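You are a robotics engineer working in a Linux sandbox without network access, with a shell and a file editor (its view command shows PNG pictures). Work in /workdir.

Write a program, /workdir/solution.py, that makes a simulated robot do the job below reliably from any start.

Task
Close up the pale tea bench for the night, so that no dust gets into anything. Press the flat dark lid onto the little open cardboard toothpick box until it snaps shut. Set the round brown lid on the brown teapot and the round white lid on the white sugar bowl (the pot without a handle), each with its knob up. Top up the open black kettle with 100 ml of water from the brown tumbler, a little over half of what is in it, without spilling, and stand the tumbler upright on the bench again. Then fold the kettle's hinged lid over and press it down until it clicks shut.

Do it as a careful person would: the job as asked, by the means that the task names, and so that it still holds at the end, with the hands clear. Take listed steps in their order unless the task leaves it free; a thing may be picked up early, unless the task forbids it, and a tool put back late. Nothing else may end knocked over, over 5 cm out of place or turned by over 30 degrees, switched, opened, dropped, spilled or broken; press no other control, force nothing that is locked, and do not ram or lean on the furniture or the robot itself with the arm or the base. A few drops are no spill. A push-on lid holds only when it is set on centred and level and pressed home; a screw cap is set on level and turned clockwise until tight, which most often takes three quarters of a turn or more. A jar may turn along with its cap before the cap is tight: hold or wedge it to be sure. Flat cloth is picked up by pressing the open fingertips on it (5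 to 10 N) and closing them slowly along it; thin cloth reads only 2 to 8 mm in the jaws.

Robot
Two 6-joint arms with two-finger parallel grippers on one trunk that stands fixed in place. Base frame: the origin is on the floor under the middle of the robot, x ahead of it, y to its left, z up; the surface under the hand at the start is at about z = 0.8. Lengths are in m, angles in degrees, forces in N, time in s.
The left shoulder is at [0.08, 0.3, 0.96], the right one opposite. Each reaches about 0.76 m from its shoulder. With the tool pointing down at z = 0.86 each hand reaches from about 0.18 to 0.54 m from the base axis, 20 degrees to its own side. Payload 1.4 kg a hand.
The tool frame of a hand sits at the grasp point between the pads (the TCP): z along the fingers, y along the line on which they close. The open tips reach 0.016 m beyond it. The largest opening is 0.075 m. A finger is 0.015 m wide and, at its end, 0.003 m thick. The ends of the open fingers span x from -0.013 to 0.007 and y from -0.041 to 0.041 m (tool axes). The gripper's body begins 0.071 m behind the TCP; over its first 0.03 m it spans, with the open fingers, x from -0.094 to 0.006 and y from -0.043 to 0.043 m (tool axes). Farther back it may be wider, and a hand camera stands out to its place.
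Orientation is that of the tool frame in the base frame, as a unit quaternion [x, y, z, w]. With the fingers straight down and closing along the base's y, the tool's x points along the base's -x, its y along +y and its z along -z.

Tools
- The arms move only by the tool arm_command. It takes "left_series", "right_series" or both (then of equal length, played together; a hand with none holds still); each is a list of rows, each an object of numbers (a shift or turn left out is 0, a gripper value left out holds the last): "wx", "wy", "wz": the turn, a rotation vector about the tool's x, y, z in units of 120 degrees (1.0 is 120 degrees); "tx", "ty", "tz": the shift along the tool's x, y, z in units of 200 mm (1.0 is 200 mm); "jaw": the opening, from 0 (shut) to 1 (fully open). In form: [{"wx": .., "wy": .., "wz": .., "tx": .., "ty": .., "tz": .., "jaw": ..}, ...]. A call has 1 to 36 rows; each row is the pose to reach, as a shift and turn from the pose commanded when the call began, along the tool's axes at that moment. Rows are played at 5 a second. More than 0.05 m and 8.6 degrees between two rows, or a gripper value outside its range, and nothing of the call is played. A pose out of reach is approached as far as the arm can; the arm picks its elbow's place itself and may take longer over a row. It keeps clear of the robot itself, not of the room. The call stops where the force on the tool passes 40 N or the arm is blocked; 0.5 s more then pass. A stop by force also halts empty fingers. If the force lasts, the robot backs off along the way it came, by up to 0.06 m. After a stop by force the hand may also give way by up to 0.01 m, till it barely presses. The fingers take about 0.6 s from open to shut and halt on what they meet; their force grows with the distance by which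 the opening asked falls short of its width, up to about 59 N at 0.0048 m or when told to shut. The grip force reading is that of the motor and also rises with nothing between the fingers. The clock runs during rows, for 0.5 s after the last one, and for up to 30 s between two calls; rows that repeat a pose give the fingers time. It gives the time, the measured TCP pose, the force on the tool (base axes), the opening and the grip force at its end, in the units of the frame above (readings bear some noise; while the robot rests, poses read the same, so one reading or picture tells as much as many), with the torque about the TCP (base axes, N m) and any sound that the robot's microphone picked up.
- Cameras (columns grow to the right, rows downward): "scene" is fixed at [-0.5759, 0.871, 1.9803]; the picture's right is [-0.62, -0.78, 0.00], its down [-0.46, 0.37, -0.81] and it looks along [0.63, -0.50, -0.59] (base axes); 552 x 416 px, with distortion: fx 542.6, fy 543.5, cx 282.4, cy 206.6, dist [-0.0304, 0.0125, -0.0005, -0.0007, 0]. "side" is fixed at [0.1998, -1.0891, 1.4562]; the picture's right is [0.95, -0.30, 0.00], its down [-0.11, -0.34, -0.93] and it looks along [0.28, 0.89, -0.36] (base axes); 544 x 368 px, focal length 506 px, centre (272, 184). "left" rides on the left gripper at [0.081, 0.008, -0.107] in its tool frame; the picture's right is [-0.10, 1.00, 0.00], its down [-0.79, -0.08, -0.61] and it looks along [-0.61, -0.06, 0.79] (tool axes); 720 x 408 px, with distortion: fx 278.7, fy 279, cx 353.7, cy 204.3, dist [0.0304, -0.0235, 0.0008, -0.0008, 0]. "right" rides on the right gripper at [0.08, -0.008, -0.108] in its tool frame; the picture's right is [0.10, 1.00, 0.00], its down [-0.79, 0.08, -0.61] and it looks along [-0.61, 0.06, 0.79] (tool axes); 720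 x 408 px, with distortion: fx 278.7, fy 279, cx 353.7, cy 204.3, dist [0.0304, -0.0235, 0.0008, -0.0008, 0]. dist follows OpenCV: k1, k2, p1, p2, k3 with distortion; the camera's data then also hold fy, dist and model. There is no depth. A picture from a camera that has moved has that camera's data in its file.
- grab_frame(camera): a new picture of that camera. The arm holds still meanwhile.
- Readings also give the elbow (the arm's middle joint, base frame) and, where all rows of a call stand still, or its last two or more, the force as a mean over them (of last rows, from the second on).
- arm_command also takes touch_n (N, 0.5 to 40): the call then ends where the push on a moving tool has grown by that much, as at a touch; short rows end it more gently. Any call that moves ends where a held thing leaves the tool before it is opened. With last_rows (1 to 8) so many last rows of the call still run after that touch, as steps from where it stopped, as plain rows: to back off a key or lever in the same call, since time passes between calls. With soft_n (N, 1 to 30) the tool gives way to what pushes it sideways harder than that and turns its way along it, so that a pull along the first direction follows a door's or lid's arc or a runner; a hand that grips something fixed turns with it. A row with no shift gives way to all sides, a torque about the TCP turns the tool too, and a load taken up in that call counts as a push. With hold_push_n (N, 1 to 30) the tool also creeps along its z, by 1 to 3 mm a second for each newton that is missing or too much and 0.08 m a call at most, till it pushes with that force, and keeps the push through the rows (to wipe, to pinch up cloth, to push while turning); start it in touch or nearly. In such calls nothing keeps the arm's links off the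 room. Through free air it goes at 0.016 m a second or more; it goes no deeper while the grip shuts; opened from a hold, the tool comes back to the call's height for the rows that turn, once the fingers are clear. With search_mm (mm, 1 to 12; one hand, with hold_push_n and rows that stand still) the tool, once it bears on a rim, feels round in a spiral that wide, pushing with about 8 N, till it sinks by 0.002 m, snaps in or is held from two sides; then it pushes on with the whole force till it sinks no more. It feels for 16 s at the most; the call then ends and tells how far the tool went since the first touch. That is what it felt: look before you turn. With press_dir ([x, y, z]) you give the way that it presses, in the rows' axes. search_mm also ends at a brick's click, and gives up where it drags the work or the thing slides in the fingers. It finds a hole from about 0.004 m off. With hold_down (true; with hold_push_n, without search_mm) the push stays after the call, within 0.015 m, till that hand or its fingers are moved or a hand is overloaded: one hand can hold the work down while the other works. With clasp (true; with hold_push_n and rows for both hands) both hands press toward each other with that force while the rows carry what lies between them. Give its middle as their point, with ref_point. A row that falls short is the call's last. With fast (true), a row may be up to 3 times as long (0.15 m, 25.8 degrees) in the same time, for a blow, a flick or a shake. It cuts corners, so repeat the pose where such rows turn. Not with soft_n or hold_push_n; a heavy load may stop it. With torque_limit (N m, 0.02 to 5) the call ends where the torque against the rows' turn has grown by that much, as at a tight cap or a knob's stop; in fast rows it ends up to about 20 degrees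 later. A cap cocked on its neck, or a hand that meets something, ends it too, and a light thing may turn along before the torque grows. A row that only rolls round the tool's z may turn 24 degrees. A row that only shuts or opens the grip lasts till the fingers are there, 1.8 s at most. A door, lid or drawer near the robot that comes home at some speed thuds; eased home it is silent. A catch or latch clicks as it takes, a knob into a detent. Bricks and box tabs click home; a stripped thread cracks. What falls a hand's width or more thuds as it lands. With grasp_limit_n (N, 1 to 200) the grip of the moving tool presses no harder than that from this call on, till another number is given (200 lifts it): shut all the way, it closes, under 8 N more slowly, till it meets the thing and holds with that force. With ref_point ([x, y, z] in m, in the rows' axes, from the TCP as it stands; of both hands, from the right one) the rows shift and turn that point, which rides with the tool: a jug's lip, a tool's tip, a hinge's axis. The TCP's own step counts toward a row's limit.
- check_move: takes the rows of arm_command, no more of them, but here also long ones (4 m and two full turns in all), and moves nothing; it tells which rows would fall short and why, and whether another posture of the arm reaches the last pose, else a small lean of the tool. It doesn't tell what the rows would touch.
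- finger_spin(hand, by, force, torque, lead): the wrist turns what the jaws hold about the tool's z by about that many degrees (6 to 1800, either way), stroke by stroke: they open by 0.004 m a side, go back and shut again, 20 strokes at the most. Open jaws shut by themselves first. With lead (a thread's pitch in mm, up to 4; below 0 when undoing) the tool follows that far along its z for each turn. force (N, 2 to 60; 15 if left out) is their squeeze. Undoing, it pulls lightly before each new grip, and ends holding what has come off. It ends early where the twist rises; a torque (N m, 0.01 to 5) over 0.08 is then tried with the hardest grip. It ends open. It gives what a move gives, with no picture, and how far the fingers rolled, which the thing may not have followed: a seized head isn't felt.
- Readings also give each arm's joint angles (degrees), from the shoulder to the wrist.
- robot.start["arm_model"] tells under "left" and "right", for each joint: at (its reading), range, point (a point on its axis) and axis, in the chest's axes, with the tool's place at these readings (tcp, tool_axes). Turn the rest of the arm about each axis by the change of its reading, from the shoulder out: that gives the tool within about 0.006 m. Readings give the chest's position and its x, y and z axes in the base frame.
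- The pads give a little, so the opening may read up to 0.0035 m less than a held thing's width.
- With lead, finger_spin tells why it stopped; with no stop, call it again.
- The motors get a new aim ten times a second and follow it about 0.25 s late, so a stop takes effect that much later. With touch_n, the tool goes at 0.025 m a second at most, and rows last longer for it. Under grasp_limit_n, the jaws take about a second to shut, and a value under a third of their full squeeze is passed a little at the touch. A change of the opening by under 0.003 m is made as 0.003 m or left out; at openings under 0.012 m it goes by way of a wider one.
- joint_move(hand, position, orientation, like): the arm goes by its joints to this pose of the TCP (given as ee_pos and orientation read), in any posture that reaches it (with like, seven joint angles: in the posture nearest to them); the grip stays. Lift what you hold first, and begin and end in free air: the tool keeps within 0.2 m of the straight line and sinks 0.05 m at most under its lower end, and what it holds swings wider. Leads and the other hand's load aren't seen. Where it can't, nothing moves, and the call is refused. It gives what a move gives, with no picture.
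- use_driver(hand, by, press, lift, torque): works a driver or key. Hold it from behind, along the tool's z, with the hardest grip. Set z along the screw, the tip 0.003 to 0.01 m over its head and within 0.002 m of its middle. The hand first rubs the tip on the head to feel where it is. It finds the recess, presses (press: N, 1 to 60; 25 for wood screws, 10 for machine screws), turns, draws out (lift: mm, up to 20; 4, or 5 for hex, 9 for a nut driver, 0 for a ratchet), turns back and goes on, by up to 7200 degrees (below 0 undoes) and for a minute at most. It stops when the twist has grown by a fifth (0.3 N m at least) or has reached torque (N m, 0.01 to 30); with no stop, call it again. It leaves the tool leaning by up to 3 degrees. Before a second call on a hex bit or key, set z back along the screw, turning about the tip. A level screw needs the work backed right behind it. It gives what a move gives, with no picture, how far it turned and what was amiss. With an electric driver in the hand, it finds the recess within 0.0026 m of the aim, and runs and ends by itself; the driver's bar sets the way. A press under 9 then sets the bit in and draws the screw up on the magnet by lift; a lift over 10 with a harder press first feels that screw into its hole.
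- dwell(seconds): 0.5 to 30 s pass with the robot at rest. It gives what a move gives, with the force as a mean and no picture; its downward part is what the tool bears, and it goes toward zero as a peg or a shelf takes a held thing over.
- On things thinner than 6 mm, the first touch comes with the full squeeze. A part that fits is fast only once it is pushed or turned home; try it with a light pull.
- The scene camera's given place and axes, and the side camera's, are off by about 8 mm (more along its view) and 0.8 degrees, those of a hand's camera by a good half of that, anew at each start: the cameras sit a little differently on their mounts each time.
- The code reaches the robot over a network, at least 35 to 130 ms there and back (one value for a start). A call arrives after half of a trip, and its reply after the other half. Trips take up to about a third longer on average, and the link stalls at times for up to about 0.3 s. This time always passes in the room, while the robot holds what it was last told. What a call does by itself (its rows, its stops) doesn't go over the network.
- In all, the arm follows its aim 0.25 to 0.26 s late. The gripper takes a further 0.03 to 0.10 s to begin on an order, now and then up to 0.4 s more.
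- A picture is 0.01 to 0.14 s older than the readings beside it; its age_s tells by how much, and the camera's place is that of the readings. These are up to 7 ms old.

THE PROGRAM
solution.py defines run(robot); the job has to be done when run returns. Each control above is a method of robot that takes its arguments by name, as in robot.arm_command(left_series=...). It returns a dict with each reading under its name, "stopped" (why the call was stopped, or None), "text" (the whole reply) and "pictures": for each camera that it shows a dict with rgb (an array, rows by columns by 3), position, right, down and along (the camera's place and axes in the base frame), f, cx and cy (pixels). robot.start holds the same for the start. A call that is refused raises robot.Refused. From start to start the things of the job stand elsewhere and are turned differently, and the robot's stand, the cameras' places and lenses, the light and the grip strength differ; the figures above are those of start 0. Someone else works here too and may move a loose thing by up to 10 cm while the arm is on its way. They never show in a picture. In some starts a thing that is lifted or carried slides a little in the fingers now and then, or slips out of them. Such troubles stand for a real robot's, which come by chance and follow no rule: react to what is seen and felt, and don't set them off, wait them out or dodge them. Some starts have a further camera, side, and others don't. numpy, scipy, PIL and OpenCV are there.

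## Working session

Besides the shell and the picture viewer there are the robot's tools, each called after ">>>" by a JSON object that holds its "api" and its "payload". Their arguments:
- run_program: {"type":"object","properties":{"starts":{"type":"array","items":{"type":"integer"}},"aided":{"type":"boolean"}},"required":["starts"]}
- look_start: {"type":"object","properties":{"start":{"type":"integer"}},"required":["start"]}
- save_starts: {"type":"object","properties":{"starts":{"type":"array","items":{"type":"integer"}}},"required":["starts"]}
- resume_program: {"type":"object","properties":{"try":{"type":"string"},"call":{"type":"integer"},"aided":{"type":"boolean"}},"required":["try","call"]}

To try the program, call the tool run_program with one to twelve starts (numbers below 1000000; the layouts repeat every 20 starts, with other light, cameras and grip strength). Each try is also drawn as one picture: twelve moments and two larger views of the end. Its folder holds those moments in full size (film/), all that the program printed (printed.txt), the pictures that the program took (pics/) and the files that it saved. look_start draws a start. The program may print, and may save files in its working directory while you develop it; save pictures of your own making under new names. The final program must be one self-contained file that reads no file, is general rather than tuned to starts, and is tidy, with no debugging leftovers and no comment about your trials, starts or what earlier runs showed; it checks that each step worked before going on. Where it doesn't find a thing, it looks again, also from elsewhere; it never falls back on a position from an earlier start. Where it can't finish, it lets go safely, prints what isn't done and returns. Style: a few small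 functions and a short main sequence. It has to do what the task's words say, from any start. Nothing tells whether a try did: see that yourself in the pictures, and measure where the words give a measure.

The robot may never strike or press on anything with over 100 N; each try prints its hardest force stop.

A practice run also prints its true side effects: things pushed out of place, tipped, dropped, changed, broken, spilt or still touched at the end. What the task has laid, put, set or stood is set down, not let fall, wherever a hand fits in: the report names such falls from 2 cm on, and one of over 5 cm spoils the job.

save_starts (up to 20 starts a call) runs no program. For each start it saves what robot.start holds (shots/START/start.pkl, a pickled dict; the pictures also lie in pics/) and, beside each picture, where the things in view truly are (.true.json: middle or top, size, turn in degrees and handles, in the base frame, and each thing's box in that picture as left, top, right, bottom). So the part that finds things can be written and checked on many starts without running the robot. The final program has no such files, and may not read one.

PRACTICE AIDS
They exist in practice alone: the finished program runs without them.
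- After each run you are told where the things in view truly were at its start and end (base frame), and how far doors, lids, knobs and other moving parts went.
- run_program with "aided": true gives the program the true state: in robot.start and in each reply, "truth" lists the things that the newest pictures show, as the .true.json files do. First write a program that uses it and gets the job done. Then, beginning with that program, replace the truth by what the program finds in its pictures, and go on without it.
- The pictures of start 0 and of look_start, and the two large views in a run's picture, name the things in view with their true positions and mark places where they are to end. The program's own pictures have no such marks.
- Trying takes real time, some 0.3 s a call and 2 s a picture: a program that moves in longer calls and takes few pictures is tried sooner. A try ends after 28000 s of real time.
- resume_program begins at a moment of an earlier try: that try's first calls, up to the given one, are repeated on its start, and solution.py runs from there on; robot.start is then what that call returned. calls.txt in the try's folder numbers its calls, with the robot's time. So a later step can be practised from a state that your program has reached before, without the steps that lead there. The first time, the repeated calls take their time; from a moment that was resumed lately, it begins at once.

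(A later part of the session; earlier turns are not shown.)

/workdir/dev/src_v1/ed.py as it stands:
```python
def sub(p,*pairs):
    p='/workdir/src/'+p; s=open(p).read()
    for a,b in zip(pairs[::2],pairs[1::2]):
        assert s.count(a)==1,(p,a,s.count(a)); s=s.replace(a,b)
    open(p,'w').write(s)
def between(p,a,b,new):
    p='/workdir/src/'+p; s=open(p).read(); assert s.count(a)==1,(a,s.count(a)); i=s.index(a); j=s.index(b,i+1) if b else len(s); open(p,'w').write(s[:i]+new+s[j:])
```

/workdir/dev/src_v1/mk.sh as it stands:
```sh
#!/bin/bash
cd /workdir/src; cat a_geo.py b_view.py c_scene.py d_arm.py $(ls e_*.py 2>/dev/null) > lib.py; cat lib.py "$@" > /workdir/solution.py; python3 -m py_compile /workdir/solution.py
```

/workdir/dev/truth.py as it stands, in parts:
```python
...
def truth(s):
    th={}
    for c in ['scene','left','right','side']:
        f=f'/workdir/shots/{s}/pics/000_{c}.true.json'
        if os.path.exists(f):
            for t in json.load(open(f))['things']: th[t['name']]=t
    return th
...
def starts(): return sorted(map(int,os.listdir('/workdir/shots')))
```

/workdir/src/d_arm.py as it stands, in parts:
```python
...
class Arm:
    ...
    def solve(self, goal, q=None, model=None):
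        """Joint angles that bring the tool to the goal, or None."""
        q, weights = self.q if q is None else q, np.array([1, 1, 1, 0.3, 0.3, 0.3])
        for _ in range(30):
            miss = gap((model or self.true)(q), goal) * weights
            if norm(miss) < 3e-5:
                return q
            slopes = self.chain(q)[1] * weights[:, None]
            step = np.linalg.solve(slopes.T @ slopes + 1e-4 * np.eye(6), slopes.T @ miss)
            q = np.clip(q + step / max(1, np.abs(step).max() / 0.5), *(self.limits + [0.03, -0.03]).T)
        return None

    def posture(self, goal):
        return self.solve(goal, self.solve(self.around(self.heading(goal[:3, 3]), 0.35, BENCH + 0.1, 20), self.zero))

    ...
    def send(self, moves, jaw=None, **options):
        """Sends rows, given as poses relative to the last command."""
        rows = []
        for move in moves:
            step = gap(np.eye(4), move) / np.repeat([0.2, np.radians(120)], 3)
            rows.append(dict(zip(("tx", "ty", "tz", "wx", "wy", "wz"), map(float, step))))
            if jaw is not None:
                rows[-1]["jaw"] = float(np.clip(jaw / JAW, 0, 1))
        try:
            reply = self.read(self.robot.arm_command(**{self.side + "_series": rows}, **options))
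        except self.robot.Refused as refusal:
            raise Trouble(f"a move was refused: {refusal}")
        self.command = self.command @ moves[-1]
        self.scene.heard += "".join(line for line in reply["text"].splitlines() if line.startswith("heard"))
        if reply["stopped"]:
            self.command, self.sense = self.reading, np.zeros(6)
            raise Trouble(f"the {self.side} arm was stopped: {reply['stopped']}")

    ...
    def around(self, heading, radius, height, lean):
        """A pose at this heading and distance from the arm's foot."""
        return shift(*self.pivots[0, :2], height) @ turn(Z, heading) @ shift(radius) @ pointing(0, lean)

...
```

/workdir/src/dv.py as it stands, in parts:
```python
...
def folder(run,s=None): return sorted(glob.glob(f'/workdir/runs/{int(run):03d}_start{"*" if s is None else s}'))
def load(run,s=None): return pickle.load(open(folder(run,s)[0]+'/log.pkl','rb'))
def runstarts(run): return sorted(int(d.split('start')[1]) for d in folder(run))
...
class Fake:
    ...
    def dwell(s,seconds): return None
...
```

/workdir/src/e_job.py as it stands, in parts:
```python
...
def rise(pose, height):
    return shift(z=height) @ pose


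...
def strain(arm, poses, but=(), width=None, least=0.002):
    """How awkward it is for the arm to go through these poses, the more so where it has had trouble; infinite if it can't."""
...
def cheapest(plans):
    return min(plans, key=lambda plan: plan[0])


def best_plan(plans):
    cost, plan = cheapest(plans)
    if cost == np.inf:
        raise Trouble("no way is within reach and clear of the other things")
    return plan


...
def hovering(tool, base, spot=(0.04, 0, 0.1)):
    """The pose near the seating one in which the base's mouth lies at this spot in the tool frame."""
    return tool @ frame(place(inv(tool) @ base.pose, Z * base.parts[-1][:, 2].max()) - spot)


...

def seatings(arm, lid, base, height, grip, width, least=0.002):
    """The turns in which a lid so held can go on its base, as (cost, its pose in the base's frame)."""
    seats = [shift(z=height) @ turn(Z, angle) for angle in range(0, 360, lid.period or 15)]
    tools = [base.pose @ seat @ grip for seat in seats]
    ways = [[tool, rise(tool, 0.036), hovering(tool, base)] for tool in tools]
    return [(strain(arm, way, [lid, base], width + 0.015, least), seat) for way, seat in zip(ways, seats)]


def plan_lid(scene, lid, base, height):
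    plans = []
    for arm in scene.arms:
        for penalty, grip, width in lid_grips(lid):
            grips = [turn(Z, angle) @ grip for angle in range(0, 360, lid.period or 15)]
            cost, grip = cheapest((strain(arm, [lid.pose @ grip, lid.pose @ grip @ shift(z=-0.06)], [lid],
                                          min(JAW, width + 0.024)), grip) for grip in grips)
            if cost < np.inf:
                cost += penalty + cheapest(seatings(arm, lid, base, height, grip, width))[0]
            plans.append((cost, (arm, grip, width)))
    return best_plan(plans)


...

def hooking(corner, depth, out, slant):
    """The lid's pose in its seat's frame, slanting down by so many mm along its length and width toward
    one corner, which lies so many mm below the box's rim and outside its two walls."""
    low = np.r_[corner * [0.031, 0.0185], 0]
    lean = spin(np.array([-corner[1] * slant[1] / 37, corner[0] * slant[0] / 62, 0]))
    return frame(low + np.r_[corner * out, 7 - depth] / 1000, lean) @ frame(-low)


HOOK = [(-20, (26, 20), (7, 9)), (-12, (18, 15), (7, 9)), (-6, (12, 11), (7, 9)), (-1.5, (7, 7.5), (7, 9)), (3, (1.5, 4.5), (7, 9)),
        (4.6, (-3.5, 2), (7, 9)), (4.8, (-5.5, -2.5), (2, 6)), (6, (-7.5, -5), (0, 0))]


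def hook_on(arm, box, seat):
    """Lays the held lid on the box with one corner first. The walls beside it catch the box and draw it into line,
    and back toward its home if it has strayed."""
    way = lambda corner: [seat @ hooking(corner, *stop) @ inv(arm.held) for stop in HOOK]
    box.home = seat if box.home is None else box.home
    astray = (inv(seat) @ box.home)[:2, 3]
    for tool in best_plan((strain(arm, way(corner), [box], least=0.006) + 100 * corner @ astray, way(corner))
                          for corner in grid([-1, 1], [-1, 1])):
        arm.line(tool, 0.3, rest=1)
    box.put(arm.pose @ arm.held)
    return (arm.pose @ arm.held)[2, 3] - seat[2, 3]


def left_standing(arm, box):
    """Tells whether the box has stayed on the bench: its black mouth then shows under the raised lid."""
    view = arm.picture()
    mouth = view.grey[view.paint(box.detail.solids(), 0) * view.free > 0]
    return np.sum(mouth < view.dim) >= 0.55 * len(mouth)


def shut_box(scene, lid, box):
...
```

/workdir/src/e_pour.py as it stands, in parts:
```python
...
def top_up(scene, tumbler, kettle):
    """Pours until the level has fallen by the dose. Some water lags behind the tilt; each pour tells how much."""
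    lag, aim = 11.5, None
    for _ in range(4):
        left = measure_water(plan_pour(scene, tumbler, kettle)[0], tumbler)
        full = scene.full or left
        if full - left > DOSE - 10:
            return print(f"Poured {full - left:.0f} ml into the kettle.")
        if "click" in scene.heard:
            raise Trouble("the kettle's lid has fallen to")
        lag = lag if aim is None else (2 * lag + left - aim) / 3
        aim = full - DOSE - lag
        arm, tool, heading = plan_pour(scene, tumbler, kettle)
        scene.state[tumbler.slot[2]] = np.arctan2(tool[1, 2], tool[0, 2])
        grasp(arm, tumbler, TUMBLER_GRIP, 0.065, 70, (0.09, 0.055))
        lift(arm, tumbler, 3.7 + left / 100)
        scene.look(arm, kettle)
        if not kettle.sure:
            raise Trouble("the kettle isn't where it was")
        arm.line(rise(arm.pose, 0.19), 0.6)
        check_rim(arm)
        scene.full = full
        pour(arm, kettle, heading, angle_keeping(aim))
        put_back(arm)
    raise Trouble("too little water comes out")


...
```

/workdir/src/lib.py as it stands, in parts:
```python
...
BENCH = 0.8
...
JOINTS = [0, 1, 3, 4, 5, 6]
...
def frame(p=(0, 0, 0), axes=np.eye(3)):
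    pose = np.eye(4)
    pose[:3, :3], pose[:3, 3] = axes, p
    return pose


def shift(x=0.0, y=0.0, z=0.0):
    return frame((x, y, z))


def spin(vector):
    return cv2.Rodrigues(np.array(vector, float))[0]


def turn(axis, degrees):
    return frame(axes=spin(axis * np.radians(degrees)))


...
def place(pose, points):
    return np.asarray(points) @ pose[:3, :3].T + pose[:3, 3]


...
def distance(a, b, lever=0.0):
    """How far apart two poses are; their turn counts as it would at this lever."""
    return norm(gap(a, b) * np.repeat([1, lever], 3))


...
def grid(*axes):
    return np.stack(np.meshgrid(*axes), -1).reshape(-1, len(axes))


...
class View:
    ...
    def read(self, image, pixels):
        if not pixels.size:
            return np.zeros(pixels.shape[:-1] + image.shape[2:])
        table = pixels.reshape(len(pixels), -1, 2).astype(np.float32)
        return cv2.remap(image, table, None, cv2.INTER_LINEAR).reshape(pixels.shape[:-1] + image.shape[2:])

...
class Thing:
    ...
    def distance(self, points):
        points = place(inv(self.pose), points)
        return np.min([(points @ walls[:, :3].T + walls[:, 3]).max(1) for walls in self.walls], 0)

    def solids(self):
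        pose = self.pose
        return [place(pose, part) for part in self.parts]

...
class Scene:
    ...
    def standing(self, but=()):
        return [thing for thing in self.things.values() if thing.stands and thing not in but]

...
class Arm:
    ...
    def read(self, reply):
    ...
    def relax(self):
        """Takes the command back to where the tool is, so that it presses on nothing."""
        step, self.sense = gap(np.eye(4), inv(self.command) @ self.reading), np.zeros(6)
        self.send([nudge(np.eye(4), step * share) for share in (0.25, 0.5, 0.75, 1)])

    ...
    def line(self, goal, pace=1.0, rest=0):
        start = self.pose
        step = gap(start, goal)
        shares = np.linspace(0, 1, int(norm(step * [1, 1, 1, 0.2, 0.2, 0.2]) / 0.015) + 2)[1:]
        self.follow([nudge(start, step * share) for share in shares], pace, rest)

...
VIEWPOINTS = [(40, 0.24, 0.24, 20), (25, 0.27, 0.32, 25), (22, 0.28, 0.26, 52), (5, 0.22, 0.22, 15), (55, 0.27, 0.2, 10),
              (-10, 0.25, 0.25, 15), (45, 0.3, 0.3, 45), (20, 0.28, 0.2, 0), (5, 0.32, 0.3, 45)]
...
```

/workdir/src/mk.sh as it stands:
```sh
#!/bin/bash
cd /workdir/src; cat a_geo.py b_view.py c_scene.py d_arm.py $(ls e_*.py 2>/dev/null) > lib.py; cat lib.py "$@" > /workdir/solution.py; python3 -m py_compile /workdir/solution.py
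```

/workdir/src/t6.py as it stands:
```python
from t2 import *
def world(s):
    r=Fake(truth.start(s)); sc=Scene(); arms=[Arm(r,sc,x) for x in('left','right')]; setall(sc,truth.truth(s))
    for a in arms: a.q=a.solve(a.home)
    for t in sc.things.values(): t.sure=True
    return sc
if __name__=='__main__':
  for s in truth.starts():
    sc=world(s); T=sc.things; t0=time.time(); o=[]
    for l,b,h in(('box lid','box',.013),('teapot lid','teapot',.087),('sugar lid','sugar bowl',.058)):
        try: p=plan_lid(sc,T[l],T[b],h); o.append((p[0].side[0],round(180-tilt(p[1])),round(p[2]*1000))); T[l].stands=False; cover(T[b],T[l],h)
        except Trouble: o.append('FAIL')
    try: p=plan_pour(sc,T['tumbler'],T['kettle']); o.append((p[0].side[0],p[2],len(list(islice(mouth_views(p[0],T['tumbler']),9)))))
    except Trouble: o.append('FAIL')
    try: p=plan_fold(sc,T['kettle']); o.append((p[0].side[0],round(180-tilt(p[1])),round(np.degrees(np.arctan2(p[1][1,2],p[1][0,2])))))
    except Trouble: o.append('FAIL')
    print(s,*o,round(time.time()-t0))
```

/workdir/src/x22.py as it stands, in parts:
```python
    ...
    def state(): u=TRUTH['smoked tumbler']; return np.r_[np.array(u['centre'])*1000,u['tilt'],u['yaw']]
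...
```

```bash
cd /workdir/src; export OMP_NUM_THREADS=1; cp -r /workdir/src /tmp/src_067; cat > /tmp/p.py <<'E'
from ed import *
between('e_job.py','def seatings(','def plan_lid(','''def hooking(corner, depth, out, slant):
    """The lid's pose in its seat's frame, slanting down by so many mm along its length and width toward
    one corner, which lies so many mm below the box's rim and outside its two walls."""
    low = np.r_[corner * [0.031, 0.0185], 0]
    lean = spin(np.array([-corner[1] * slant[1] / 37, corner[0] * slant[0] / 62, 0]))
    return frame(low + np.r_[corner * out, 7 - depth] / 1000, lean) @ frame(-low)


CORNERS = grid([-1, 1], [-1, 1])
HOOK = [(-20, (26, 20), (7, 9)), (-12, (18, 15), (7, 9)), (-6, (12, 11), (7, 9)), (-1.5, (7, 7.5), (7, 9)), (3, (1.5, 4.5), (7, 9)),
        (4.6, (-3.5, 2), (7, 9)), (4.8, (-5.5, -2.5), (2, 6)), (6, (-7.5, -5), (0, 0))]


def hooks(seat, grip):
    """For each corner, the tool's poses that lay the box's lid on its seat with that corner first."""
    return [[seat @ hooking(corner, *stop) @ grip for stop in HOOK] for corner in CORNERS]


def seatings(arm, lid, base, height, grip, width, least=0.002):
    """The turns in which a lid so held can go on its base, as (cost, its pose in the base's frame)."""
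    plans = []
    for angle in range(0, 360, lid.period or 15):
        seat = shift(z=height) @ turn(Z, angle)
        tool = base.pose @ seat @ grip
        cost = strain(arm, [tool, rise(tool, 0.036), hovering(tool, base)], [lid, base], width + 0.015, least)
        if lid.period and cost < np.inf:
            cost = max(cost, min(strain(arm, way, [lid, base], width, least) for way in hooks(base.pose @ seat, grip)))
        plans.append((cost, seat))
    return plans


''')
s=open('e_job.py').read()
i=s.rindex('def hooking('); j=s.index('def hook_on(')
s=s[:i]+s[j:]
open('e_job.py','w').write(s)
between('e_job.py','    way = lambda corner:','        arm.line(tool, 0.3, rest=1)','''    box.home = seat if box.home is None else box.home
    pulls = 100 * CORNERS @ (inv(seat) @ box.home)[:2, 3]
    for tool in best_plan((strain(arm, way, [box]) + pull, way) for way, pull in zip(hooks(seat, inv(arm.held)), pulls)):
''')
E
PYTHONPATH=. python3 /tmp/p.py; ./mk.sh tap.py; grep -n "def hook_on" -A12 e_job.py; cat > t96.py <<'E'
"feasibility with randomly moved things: t96.py thing n seed"
from t6 import *
name,N,seed=sys.argv[1],int(sys.argv[2]),int(sys.argv[3]); rng=np.random.default_rng(seed); S=list(truth.starts()); S=[s for s in S if s<20]
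W={s:world(s) for s in S}; res=[]
for k in range(N):
    s=S[k%len(S)]; sc=W[s]; T=sc.things; t=T[name]; keep=sc.state.copy()
    while True:
        sc.state=keep.copy(); a=rng.uniform(0,6.283); d=rng.uniform(.04,.1); sc.state[t.slot[:2]]+=d*np.array([np.cos(a),np.sin(a)])
        pts=np.vstack(t.solids()); pts=pts[pts[:,2]<BENCH+.03]
        gapp=min(o.distance(pts).min() for o in sc.standing([t])); edge=place(inv(T['kettle'].pose),pts)[:,1].min()+.275
        if gapp>.01 and edge>.01: break
    lid,box=T['box lid'],T['box']
    try:
        arm,grip,w=plan_lid(sc,lid,box,.013); lid.stands=False; arm.thing=lid; arm.held=inv(grip); w0=arm.width; arm.width=w
        c,seat=cheapest(seatings(arm,lid,box,.013,grip,w)); out='ok %.1f'%c if c<np.inf else 'LOADFAIL'
        arm.thing=None; arm.width=w0; lid.stands=True
    except Trouble: out='FAIL'
    res.append(out[:2]=='ok')
    if out[:2]!='ok': print(s,'rel kettle',(inv(T['kettle'].pose)@t.pose)[:2,3]*1000,'yaw %.0f'%np.degrees(sc.state[t.slot[2]]),'gap %.0f'%(gapp*1000),out,flush=True)
    sc.state=keep
print(np.mean(res),len(res))
E
(time python3 t96.py box 95 1) > /tmp/a.txt 2>&1 & (python3 t96.py "box lid" 95 2) > /tmp/b.txt 2>&1; wait; cat /tmp/a.txt /tmp/b.txt
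```

```text
306:def hook_on(arm, box, seat):
307-    """Lays the held lid on the box with one corner first. The walls beside it catch the box and draw it into line,
308-    and back toward its home if it has strayed."""
309-    box.home = seat if box.home is None else box.home
310-    pulls = 100 * CORNERS @ (inv(seat) @ box.home)[:2, 3]
311-    for tool in best_plan((strain(arm, way, [box]) + pull, way) for way, pull in zip(hooks(seat, inv(arm.held)), pulls)):
312-        arm.line(tool, 0.3, rest=1)
313-    box.put(arm.pose @ arm.held)
314-    return (arm.pose @ arm.held)[2, 3] - seat[2, 3]
315-
316-
317-def left_standing(arm, box):
318-    """Tells whether the box has stayed on the bench: its black mouth then shows under the raised lid."""
16 rel kettle [-100.7 -101.2] yaw -89 gap 11 FAIL
0.9894736842105263 95

real	3m14.215s
user	3m11.067s
sys	0m0.622s
10 rel kettle [-112.2 -136.9] yaw 90 gap 17 FAIL
0.9894736842105263 95
```

```bash
cd /workdir/src; export OMP_NUM_THREADS=1; python3 - <<'E'
from dv import *
Q=[]
for run in (64,65,66,67):
    for s in runstarts(run):
        L=load(run,s); A=[]
        for name,kw,q in L[1:]:
            if name=='arm_command':
                side='left' if 'left_series' in kw else 'right'; A.append(np.array(q[side+'_joint angles'])[JOINTS])
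        A=np.array(A); Q.append(np.r_[A.min(0),A.max(0)])
Q=np.array(Q); print(np.sort(Q[:,:6],0)[:6]); print(np.sort(Q[:,6:],0)[-8:])
E
cat > x23.py <<'E'

def experiment(robot):
    P=lambda r:(np.array(r['right_ee_pos'])*1000,np.array(r['right_ft_force']),np.array(r['right_joint angles']))
    np.set_printoptions(precision=2)
    r=robot.dwell(seconds=.5); print(*P(r))
    for k in range(3):
        r=robot.joint_move(hand='right',position=list(r['right_ee_pos']),orientation=list(r['right_orientation']),like=list(r['right_joint angles']))
        print(*P(r),r['time_s']); 
        if k==0: print(r['text'][-500:])
    for k in range(2):
        r=robot.arm_command(right_series=[dict(tx=0)]*3); print(*P(r))
_run=experiment
E
./mk.sh tap.py x23.py; sed -n 90,100p ../runs/067_start88/calls.txt | cut -c1-150
```

```text
[[ -28.8  -40.5   20.3  -80.2   38.9 -108.5]
 [ -28.1  -40.    27.3  -79.6   41.4 -108.1]
 [ -27.   -39.7   27.5  -73.4   42.7 -107.4]
 [ -26.8  -38.6   27.9  -73.4   43.  -106.1]
 [ -26.8  -38.5   29.7  -73.1   48.5 -105.7]
 [ -26.7  -38.2   30.3  -73.1   48.9 -105.2]]
[[ 53.5  57.8 143.2  84.6 143.6 105.4]
 [ 53.5  57.8 143.8  84.6 143.9 105.6]
 [ 56.3  60.5 145.4  84.8 147.8 105.7]
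 [ 56.8  60.6 145.4  85.4 148.3 105.7]
 [ 57.1  60.9 147.   85.4 148.8 105.9]
 [ 57.9  63.8 147.1  85.5 149.2 106.2]
 [ 60.2  64.9 152.   85.7 149.2 106.5]
 [ 60.7  68.8 152.1  85.7 149.8 107.3]]
90 163.7 s arm_command
91 164.9 s arm_command
92 165.7 s arm_command
93 166.5 s arm_command
94 166.5 s grab_frame
95 167.6 s dwell
96 167.8 s grab_frame
97 168.9 s dwell
98 171.7 s arm_command
99 173.1 s arm_command
100 174.1 s arm_command
```

>>> {"api": "resume_program", "payload": {"try": "067_start88", "call": 93, "aided": true}}

```text
start 88: the program ran to its end; ended at 172 s after 6 calls; force stops 0; side effects: teapot lid is still touched; picture: runs/068_start88/film.png
truly, at the start (base frame, m): empty toothpick box middle [0.366, 0.134, 0.81], turned 55.0 degrees; teapot lid middle [0.439, -0.142, 0.816], turned 4.0 degrees; brown teapot middle [0.417, -0.281, 0.847], turned 162.0 degrees; sugar bowl lid middle [0.376, 0.024, 0.818], turned 70.0 degrees; sugar bowl middle [0.617, -0.053, 0.832], turned 69.0 degrees; smoked tumbler middle [0.48, 0.33, 0.865], turned 90.0 degrees; kettle middle [0.54, 0.137, 0.914], turned -90.0 degrees; tea bench top [0.48, -0.1, 0.8], turned 90.0 degrees; kettle lid middle [0.541, 0.115, 1.072], turned to 82.0 degrees (shut 0.0, open 82.0); toothpick box lid middle [0.33, 0.23, 0.804], turned 90.0 degrees; white guest towel middle [0.374, 0.39, 0.812], its own corners [[0.428, 0.328, 0.803], [0.431, 0.333, 0.809], [0.453, 0.347, 0.807], [0.429, 0.326, 0.819]], 29% lying open; blue teacup middle [0.4, -0.5, 0.836], turned -140.0 degrees; kettle switch middle [0.443, 0.113, 0.838], turned to 0.0 degrees (shut 0.0, open 14.0); kettle base middle [0.54, 0.168, 0.811], turned -90.0 degrees; tea tray middle [0.44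, -0.59, 0.825], turned 90.0 degrees; towel warmer switch middle [0.488, 0.59, 0.834], turned to -7.0 degrees (shut -7.0, open 7.0)
truly, at the end (base frame, m): empty toothpick box middle [0.374, 0.139, 0.81], turned 54.0 degrees; teapot lid middle [0.487, -0.263, 0.967], turned 19.0 degrees; brown teapot middle [0.417, -0.281, 0.847], turned 162.0 degrees; sugar bowl lid middle [0.376, 0.024, 0.818], turned 70.0 degrees; sugar bowl middle [0.617, -0.053, 0.832], turned 69.0 degrees; smoked tumbler middle [0.48, 0.33, 0.865], turned 90.0 degrees; kettle middle [0.54, 0.137, 0.914], turned -90.0 degrees; tea bench top [0.48, -0.1, 0.8], turned 90.0 degrees; kettle lid middle [0.541, 0.115, 1.072], turned to 82.0 degrees (shut 0.0, open 82.0); white guest towel middle [0.374, 0.39, 0.812], its own corners [[0.428, 0.328, 0.803], [0.431, 0.333, 0.809], [0.453, 0.347, 0.807], [0.429, 0.326, 0.819]], 29% lying open; toothpick box lid middle [0.374, 0.139, 0.817], turned 55.0 degrees; tea strainer middle [0.71, -0.35, 0.824], turned 98.0 degrees; blue teacup middle [0.4, -0.5, 0.836], turned -140.0 degrees; dial middle [0.72, -0.11, 0.848], turned to 0.0 degrees (shut 0.0, open 355.0); kettle switch middle [0.443, 0.113, 0.838], turned to 0.0 degrees (shut 0.0, open 14.0); steeping timer middle [0.72, -0.11, 0.817], turned -90.0 degrees
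truly, parts that move: kettle lid turns from 0 (shut) to 82 (open) degrees: 82 at the start, 82 to 82 on the way, 82 at the end; kettle switch turns from 0 (shut) to 14 (open) degrees: 0 at the start, 0 to 0 on the way, 0 at the end; towel warmer switch turns from -7 (shut) to 7 (open) degrees: -7 at the start, -7 to -7 on the way, -7 at the end; teapot cupboard left door turns from 0 (shut) to 95 (open) degrees: 0 at the start, 0 to 0 on the way, 0 at the end; dial turns from 0 (shut) to 355 (open) degrees: 0 at the start, 0 to 0 on the way, 0 at the end
[ 482.3 -262.6  990.6] [ 5.   1.  -1.4] [ 10.6  35.1   0.   56.1  83.1  90.7 -62.9]
[ 484.9 -262.   991.4] [5.1 0.7 0.8] [ 10.6  35.    0.   55.9  82.5  90.6 -62.8] 168.3
left_joint angles: [-1.8, -21.9, 0.0, 112.2, 71.4, 88.2, 0.8]
left_elbow: [-0.0191, 0.2979, 1.2049]
right_ee_pos: [0.4849, -0.262, 0.9914]
right_orientation: [-0.596, 0.801, -0.03, 0.048]
right_ft_force: [5.1, 0.7, 0.8]
right_moment: [0.0, 0.0, 0.05]
right_grip_width: 0.0147
right_grip_force: 29.5
right_joint angles: [10.6, 35.0, 0.0, 55.9, 82.5, 90.6, -62.8]
right_elbow: [0.2291, -0.2679, 1.1761]
chest position: [0.0, 0.0001, 0.96]
chest axes: [[1.0, 0.0, 0.0], [0.0, 1.0, 0.0], [0.0, 0.0, 1.0]]
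[ 486.6 -261.6  992.3] [0.9 0.  0.6] [ 10.6  35.1   0.   55.6  82.4  90.6 -62.9] 169.1
[ 486.5 -261.7  992.3] [-0.6 -0.5 -0.2] [ 10.6  35.1   0.   55.6  82.4  90.6 -62.9] 169.9
[ 486.5 -261.7  992.2] [-0.4  0.   0.7] [ 10.6  35.1   0.   55.6  82.4  90.6 -62.9]
[ 486.5 -261.7  992.2] [-0.7 -0.1  0. ] [ 10.6  35.1   0.   55.6  82.4  90.6 -62.9]
```

```bash
cd /workdir/src; export OMP_NUM_THREADS=1; python3 - <<'E'
from dv import *
for run in (64,65,66,67):
    for s in runstarts(run):
        L=load(run,s); n=0; N=[l.split() for l in open(folder(run,s)[0]+'/notes.txt')]
        out=[]
        for name,kw,q in L[1:]:
            if name=='mark': continue
            n+=1
            if name=='arm_command':
                side='left' if 'left_series' in kw else 'right'; w=q[side+'_joint angles'][4]
                if abs(w)>80: out.append((n,w,next((l[3] for l in N if int(l[0])>=n),'')))
        if out: print(run,s,out[:7])
E
```

```text
64 40 [(19, 81.3, 'survey'), (22, 82.2, 'survey')]
64 58 [(21, 85.5, 'survey'), (24, 82.4, 'survey'), (190, 84.7, 'survey'), (195, 83.1, 'survey')]
64 60 [(21, 81.0, 'survey'), (24, 81.7, 'survey'), (214, 81.0, 'survey')]
64 64 [(19, 84.6, 'survey'), (22, 84.1, 'survey')]
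64 66 [(21, 83.6, 'survey'), (24, 81.5, 'survey')]
64 74 [(19, 85.7, 'survey')]
64 76 [(22, 81.6, 'survey'), (25, 83.7, 'survey')]
64 84 [(19, 84.8, 'survey'), (22, 83.8, 'survey')]
65 62 [(19, 83.4, 'survey'), (22, 83.7, 'survey'), (325, 82.7, 'survey'), (328, 83.7, 'survey')]
65 63 [(19, 82.0, 'survey'), (22, 83.3, 'survey')]
65 65 [(19, 84.5, 'survey'), (22, 81.3, 'survey')]
65 67 [(24, 84.5, 'survey'), (29, 82.4, 'survey')]
65 68 [(21, 80.9, 'survey'), (24, 80.7, 'survey'), (233, -80.2, 'close_on')]
65 69 [(19, 80.9, 'survey'), (22, 80.5, 'survey'), (83, 81.7, 'survey'), (86, 80.3, 'survey'), (245, 81.5, 'survey'), (248, 80.8, 'survey'), (307, 81.2, 'survey')]
65 70 [(19, 83.2, 'survey'), (22, 85.7, 'survey')]
65 71 [(21, 84.6, 'survey'), (24, 81.4, 'survey')]
65 72 [(19, 84.5, 'survey')]
65 73 [(19, 82.0, 'survey')]
65 75 [(21, 83.9, 'survey'), (24, 84.0, 'survey')]
65 77 [(19, 82.6, 'survey'), (22, 84.1, 'survey')]
66 62 [(19, 83.7, 'survey'), (22, 83.6, 'survey')]
66 69 [(19, 81.1, 'survey'), (22, 80.1, 'survey')]
66 86 [(19, 83.7, 'survey'), (24, 81.8, 'survey')]
67 78 [(19, 85.4, 'survey'), (22, 83.2, 'survey'), (96, 84.8, 'check_hold'), (136, 83.6, 'check_hold')]
67 79 [(21, 83.7, 'survey'), (24, 80.3, 'survey')]
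67 80 [(19, 81.4, 'survey'), (22, 81.1, 'survey')]
67 82 [(21, 83.2, 'survey'), (24, 83.6, 'survey')]
67 83 [(19, 82.0, 'survey'), (22, 85.4, 'survey')]
67 85 [(19, 84.3, 'survey'), (22, 81.4, 'survey')]
67 87 [(19, 84.6, 'survey'), (22, 82.5, 'survey')]
67 88 [(19, 80.7, 'survey'), (90, 82.7, 'confirm'), (91, 82.7, 'confirm'), (92, 83.0, 'confirm'), (93, 83.1, 'confirm')]
67 89 [(19, 81.8, 'survey'), (22, 80.1, 'survey')]
67 90 [(19, 83.8, 'survey')]
67 91 [(19, 84.6, 'survey'), (24, 80.8, 'survey')]
67 92 [(19, 83.9, 'survey')]
```

```bash
cd /workdir/src; export OMP_NUM_THREADS=1; cat > /tmp/p.py <<'E'
from ed import *
sub('d_arm.py','''            reply = self.read(self.robot.arm_command(**{self.side + "_series": rows}, **options))
''','''            reply = self.read(self.robot.arm_command(**{self.side + "_series": rows}, **options))
            stop = reply["stopped"]
            if "out of reach" in reply["text"]:  # the robot has cut the command short: it is set anew, to where the tool is
                position, orientation, like = (list(reply[f"{self.side}_{name}"]) for name in ("ee_pos", "orientation", "joint angles"))
                self.read(self.robot.joint_move(hand=self.side, position=position, orientation=orientation, like=like))
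                stop = "out of reach"
''','''        if reply["stopped"]:
''','''        if stop:
''','''stopped: {reply['stopped']}")''','''stopped: {stop}")''',
'self.limits + [0.03, -0.03]','self.limits + [0.1, -0.1]')
E
PYTHONPATH=. python3 /tmp/p.py; ./mk.sh tap.py; python3 - <<'E'
from t6 import *
sc=world(0); a=sc.arms[0]
for v in VIEWPOINTS+[(25,.27,.3,25),(25,.27,.29,26),(25,.28,.3,28),(25,.27,.3,28),(0,.2,.22,15)]:
    q=a.posture(a.around(-v[0],v[1],BENCH+v[2],v[3])); print(v,None if q is None else np.degrees(q))
E
python3 t6.py
```

```text
(40, 0.24, 0.24, 20) [ 40.  -14.2 103.1  71.1  90.    0. ]
(25, 0.27, 0.32, 25) None
(22, 0.28, 0.26, 52) [ 22.  -33.7 123.1  38.7  90.    0. ]
(5, 0.22, 0.22, 15) [  5.  -14.8 107.6  72.2  90.    0. ]
(55, 0.27, 0.2, 10) [55.   0.  99.2 70.8 90.   0. ]
(-10, 0.25, 0.25, 15) [-10.   -6.9  94.2  77.6  90.    0. ]
(45, 0.3, 0.3, 45) [ 45.  -20.6 102.6  53.1  90.    0. ]
(20, 0.28, 0.2, 0) [20.  11.5 87.4 81.1 90.   0. ]
(5, 0.32, 0.3, 45) [  5.  -16.6  99.9  51.6  90.    0. ]
(25, 0.27, 0.3, 25) [25.  -7.9 84.6 78.3 90.   0. ]
(25, 0.27, 0.29, 26) [25.  -9.8 89.  74.8 90.   0. ]
(25, 0.28, 0.3, 28) [25.  -8.7 86.2 74.5 90.   0. ]
(25, 0.27, 0.3, 28) [ 25.  -10.8  87.8  74.9  90.    0. ]
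(0, 0.2, 0.22, 15) [  0.  -19.  110.5  73.5  90.    0. ]
0 ('l', 22, 62) ('r', 40, 15) ('r', 46, 18) ('l', 50, 9) ('l', 80, 90) 29
2 ('l', 15, 62) ('r', 30, 15) ('r', 53, 18) ('l', 50, 9) ('l', 80, 90) 27
3 ('l', 22, 62) ('r', 46, 15) ('r', 50, 18) ('l', 70, 9) ('l', 95, 90) 26
4 ('l', 34, 62) ('r', 30, 15) ('l', 30, 18) ('l', 50, 9) ('l', 70, 90) 26
5 ('l', 15, 37) ('r', 30, 15) ('r', 40, 18) ('l', 50, 9) ('l', 80, 90) 27
6 ('l', 15, 37) ('r', 46, 15) ('r', 55, 18) ('l', 65, 9) ('l', 80, 90) 28
7 ('l', 15, 62) ('r', 30, 15) ('r', 30, 18) ('l', 50, 9) ('r', 80, 105) 31
8 ('l', 15, 37) ('r', 0, 15) ('r', 46, 18) ('l', 50, 9) ('r', 80, 105) 28
9 ('l', 15, 37) ('r', 40, 15) ('r', 30, 18) ('l', 50, 9) ('r', 80, 105) 26
10 ('l', 28, 37) ('r', 40, 15) ('r', 40, 18) ('l', 70, 9) ('l', 95, 90) 25
11 ('l', 15, 62) ('r', 46, 15) ('r', 30, 18) ('l', 50, 9) ('r', 80, 90) 26
12 ('l', 15, 37) ('r', 15, 15) ('r', 30, 18) ('l', 50, 9) ('l', 70, 75) 27
13 ('l', 15, 37) ('r', 46, 15) ('r', 40, 18) ('l', 50, 9) ('l', 70, 90) 28
14 ('l', 28, 62) ('r', 30, 15) ('l', 30, 18) ('l', 50, 9) ('r', 80, 90) 26
15 ('l', 15, 62) ('r', 40, 15) ('r', 40, 18) ('l', 50, 9) ('l', 80, 90) 25
16 ('l', 22, 62) ('r', 30, 15) ('r', 30, 18) ('l', 50, 9) ('l', 80, 90) 28
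17 ('l', 15, 37) ('r', 40, 15) ('r', 50, 18) ('l', 65, 9) ('l', 80, 90) 30
18 ('l', 28, 62) ('r', 40, 15) ('l', 40, 18) ('l', 50, 9) ('l', 70, 90) 26
19 ('l', 15, 37) ('r', 30, 15) ('l', 40, 18) ('l', 50, 9) ('l', 70, 90) 28
```

```bash
cd /workdir/src; export OMP_NUM_THREADS=1; cat > /tmp/p.py <<'E'
from ed import *
sub('e_job.py','(25, 0.27, 0.32, 25)','(25, 0.27, 0.31, 30)','(20, 0.28, 0.2, 0)','(20, 0.28, 0.19, 4)','(-10, 0.25, 0.25, 15)','(-10, 0.25, 0.24, 17)')
sub('e_pour.py','lag, aim = 11.5, None','lag, aim = 10, None')
E
PYTHONPATH=. python3 /tmp/p.py; ./mk.sh tap.py; python3 - <<'E'
from t6 import *
sc=world(0); a=sc.arms[0]
for v in VIEWPOINTS:
    q=a.posture(a.around(-v[0],v[1],BENCH+v[2],v[3])); print(v,None if q is None else np.degrees(q))
E
(python3 t96.py "teapot" 19 3 >/dev/null 2>&1 &) ; echo
```

```text
(40, 0.24, 0.24, 20) [ 40.  -14.2 103.1  71.1  90.    0. ]
(25, 0.27, 0.31, 30) [ 25.  -11.6  86.6  75.   90.    0. ]
(22, 0.28, 0.26, 52) [ 22.  -33.7 123.1  38.7  90.    0. ]
(5, 0.22, 0.22, 15) [  5.  -14.8 107.6  72.2  90.    0. ]
(55, 0.27, 0.2, 10) [55.   0.  99.2 70.8 90.   0. ]
(-10, 0.25, 0.24, 17) [-10.   -9.3  98.9  73.4  90.    0. ]
(45, 0.3, 0.3, 45) [ 45.  -20.6 102.6  53.1  90.    0. ]
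(20, 0.28, 0.19, 4) [20.   7.7 93.6 74.7 90.   0. ]
(5, 0.32, 0.3, 45) [  5.  -16.6  99.9  51.6  90.    0. ]
```

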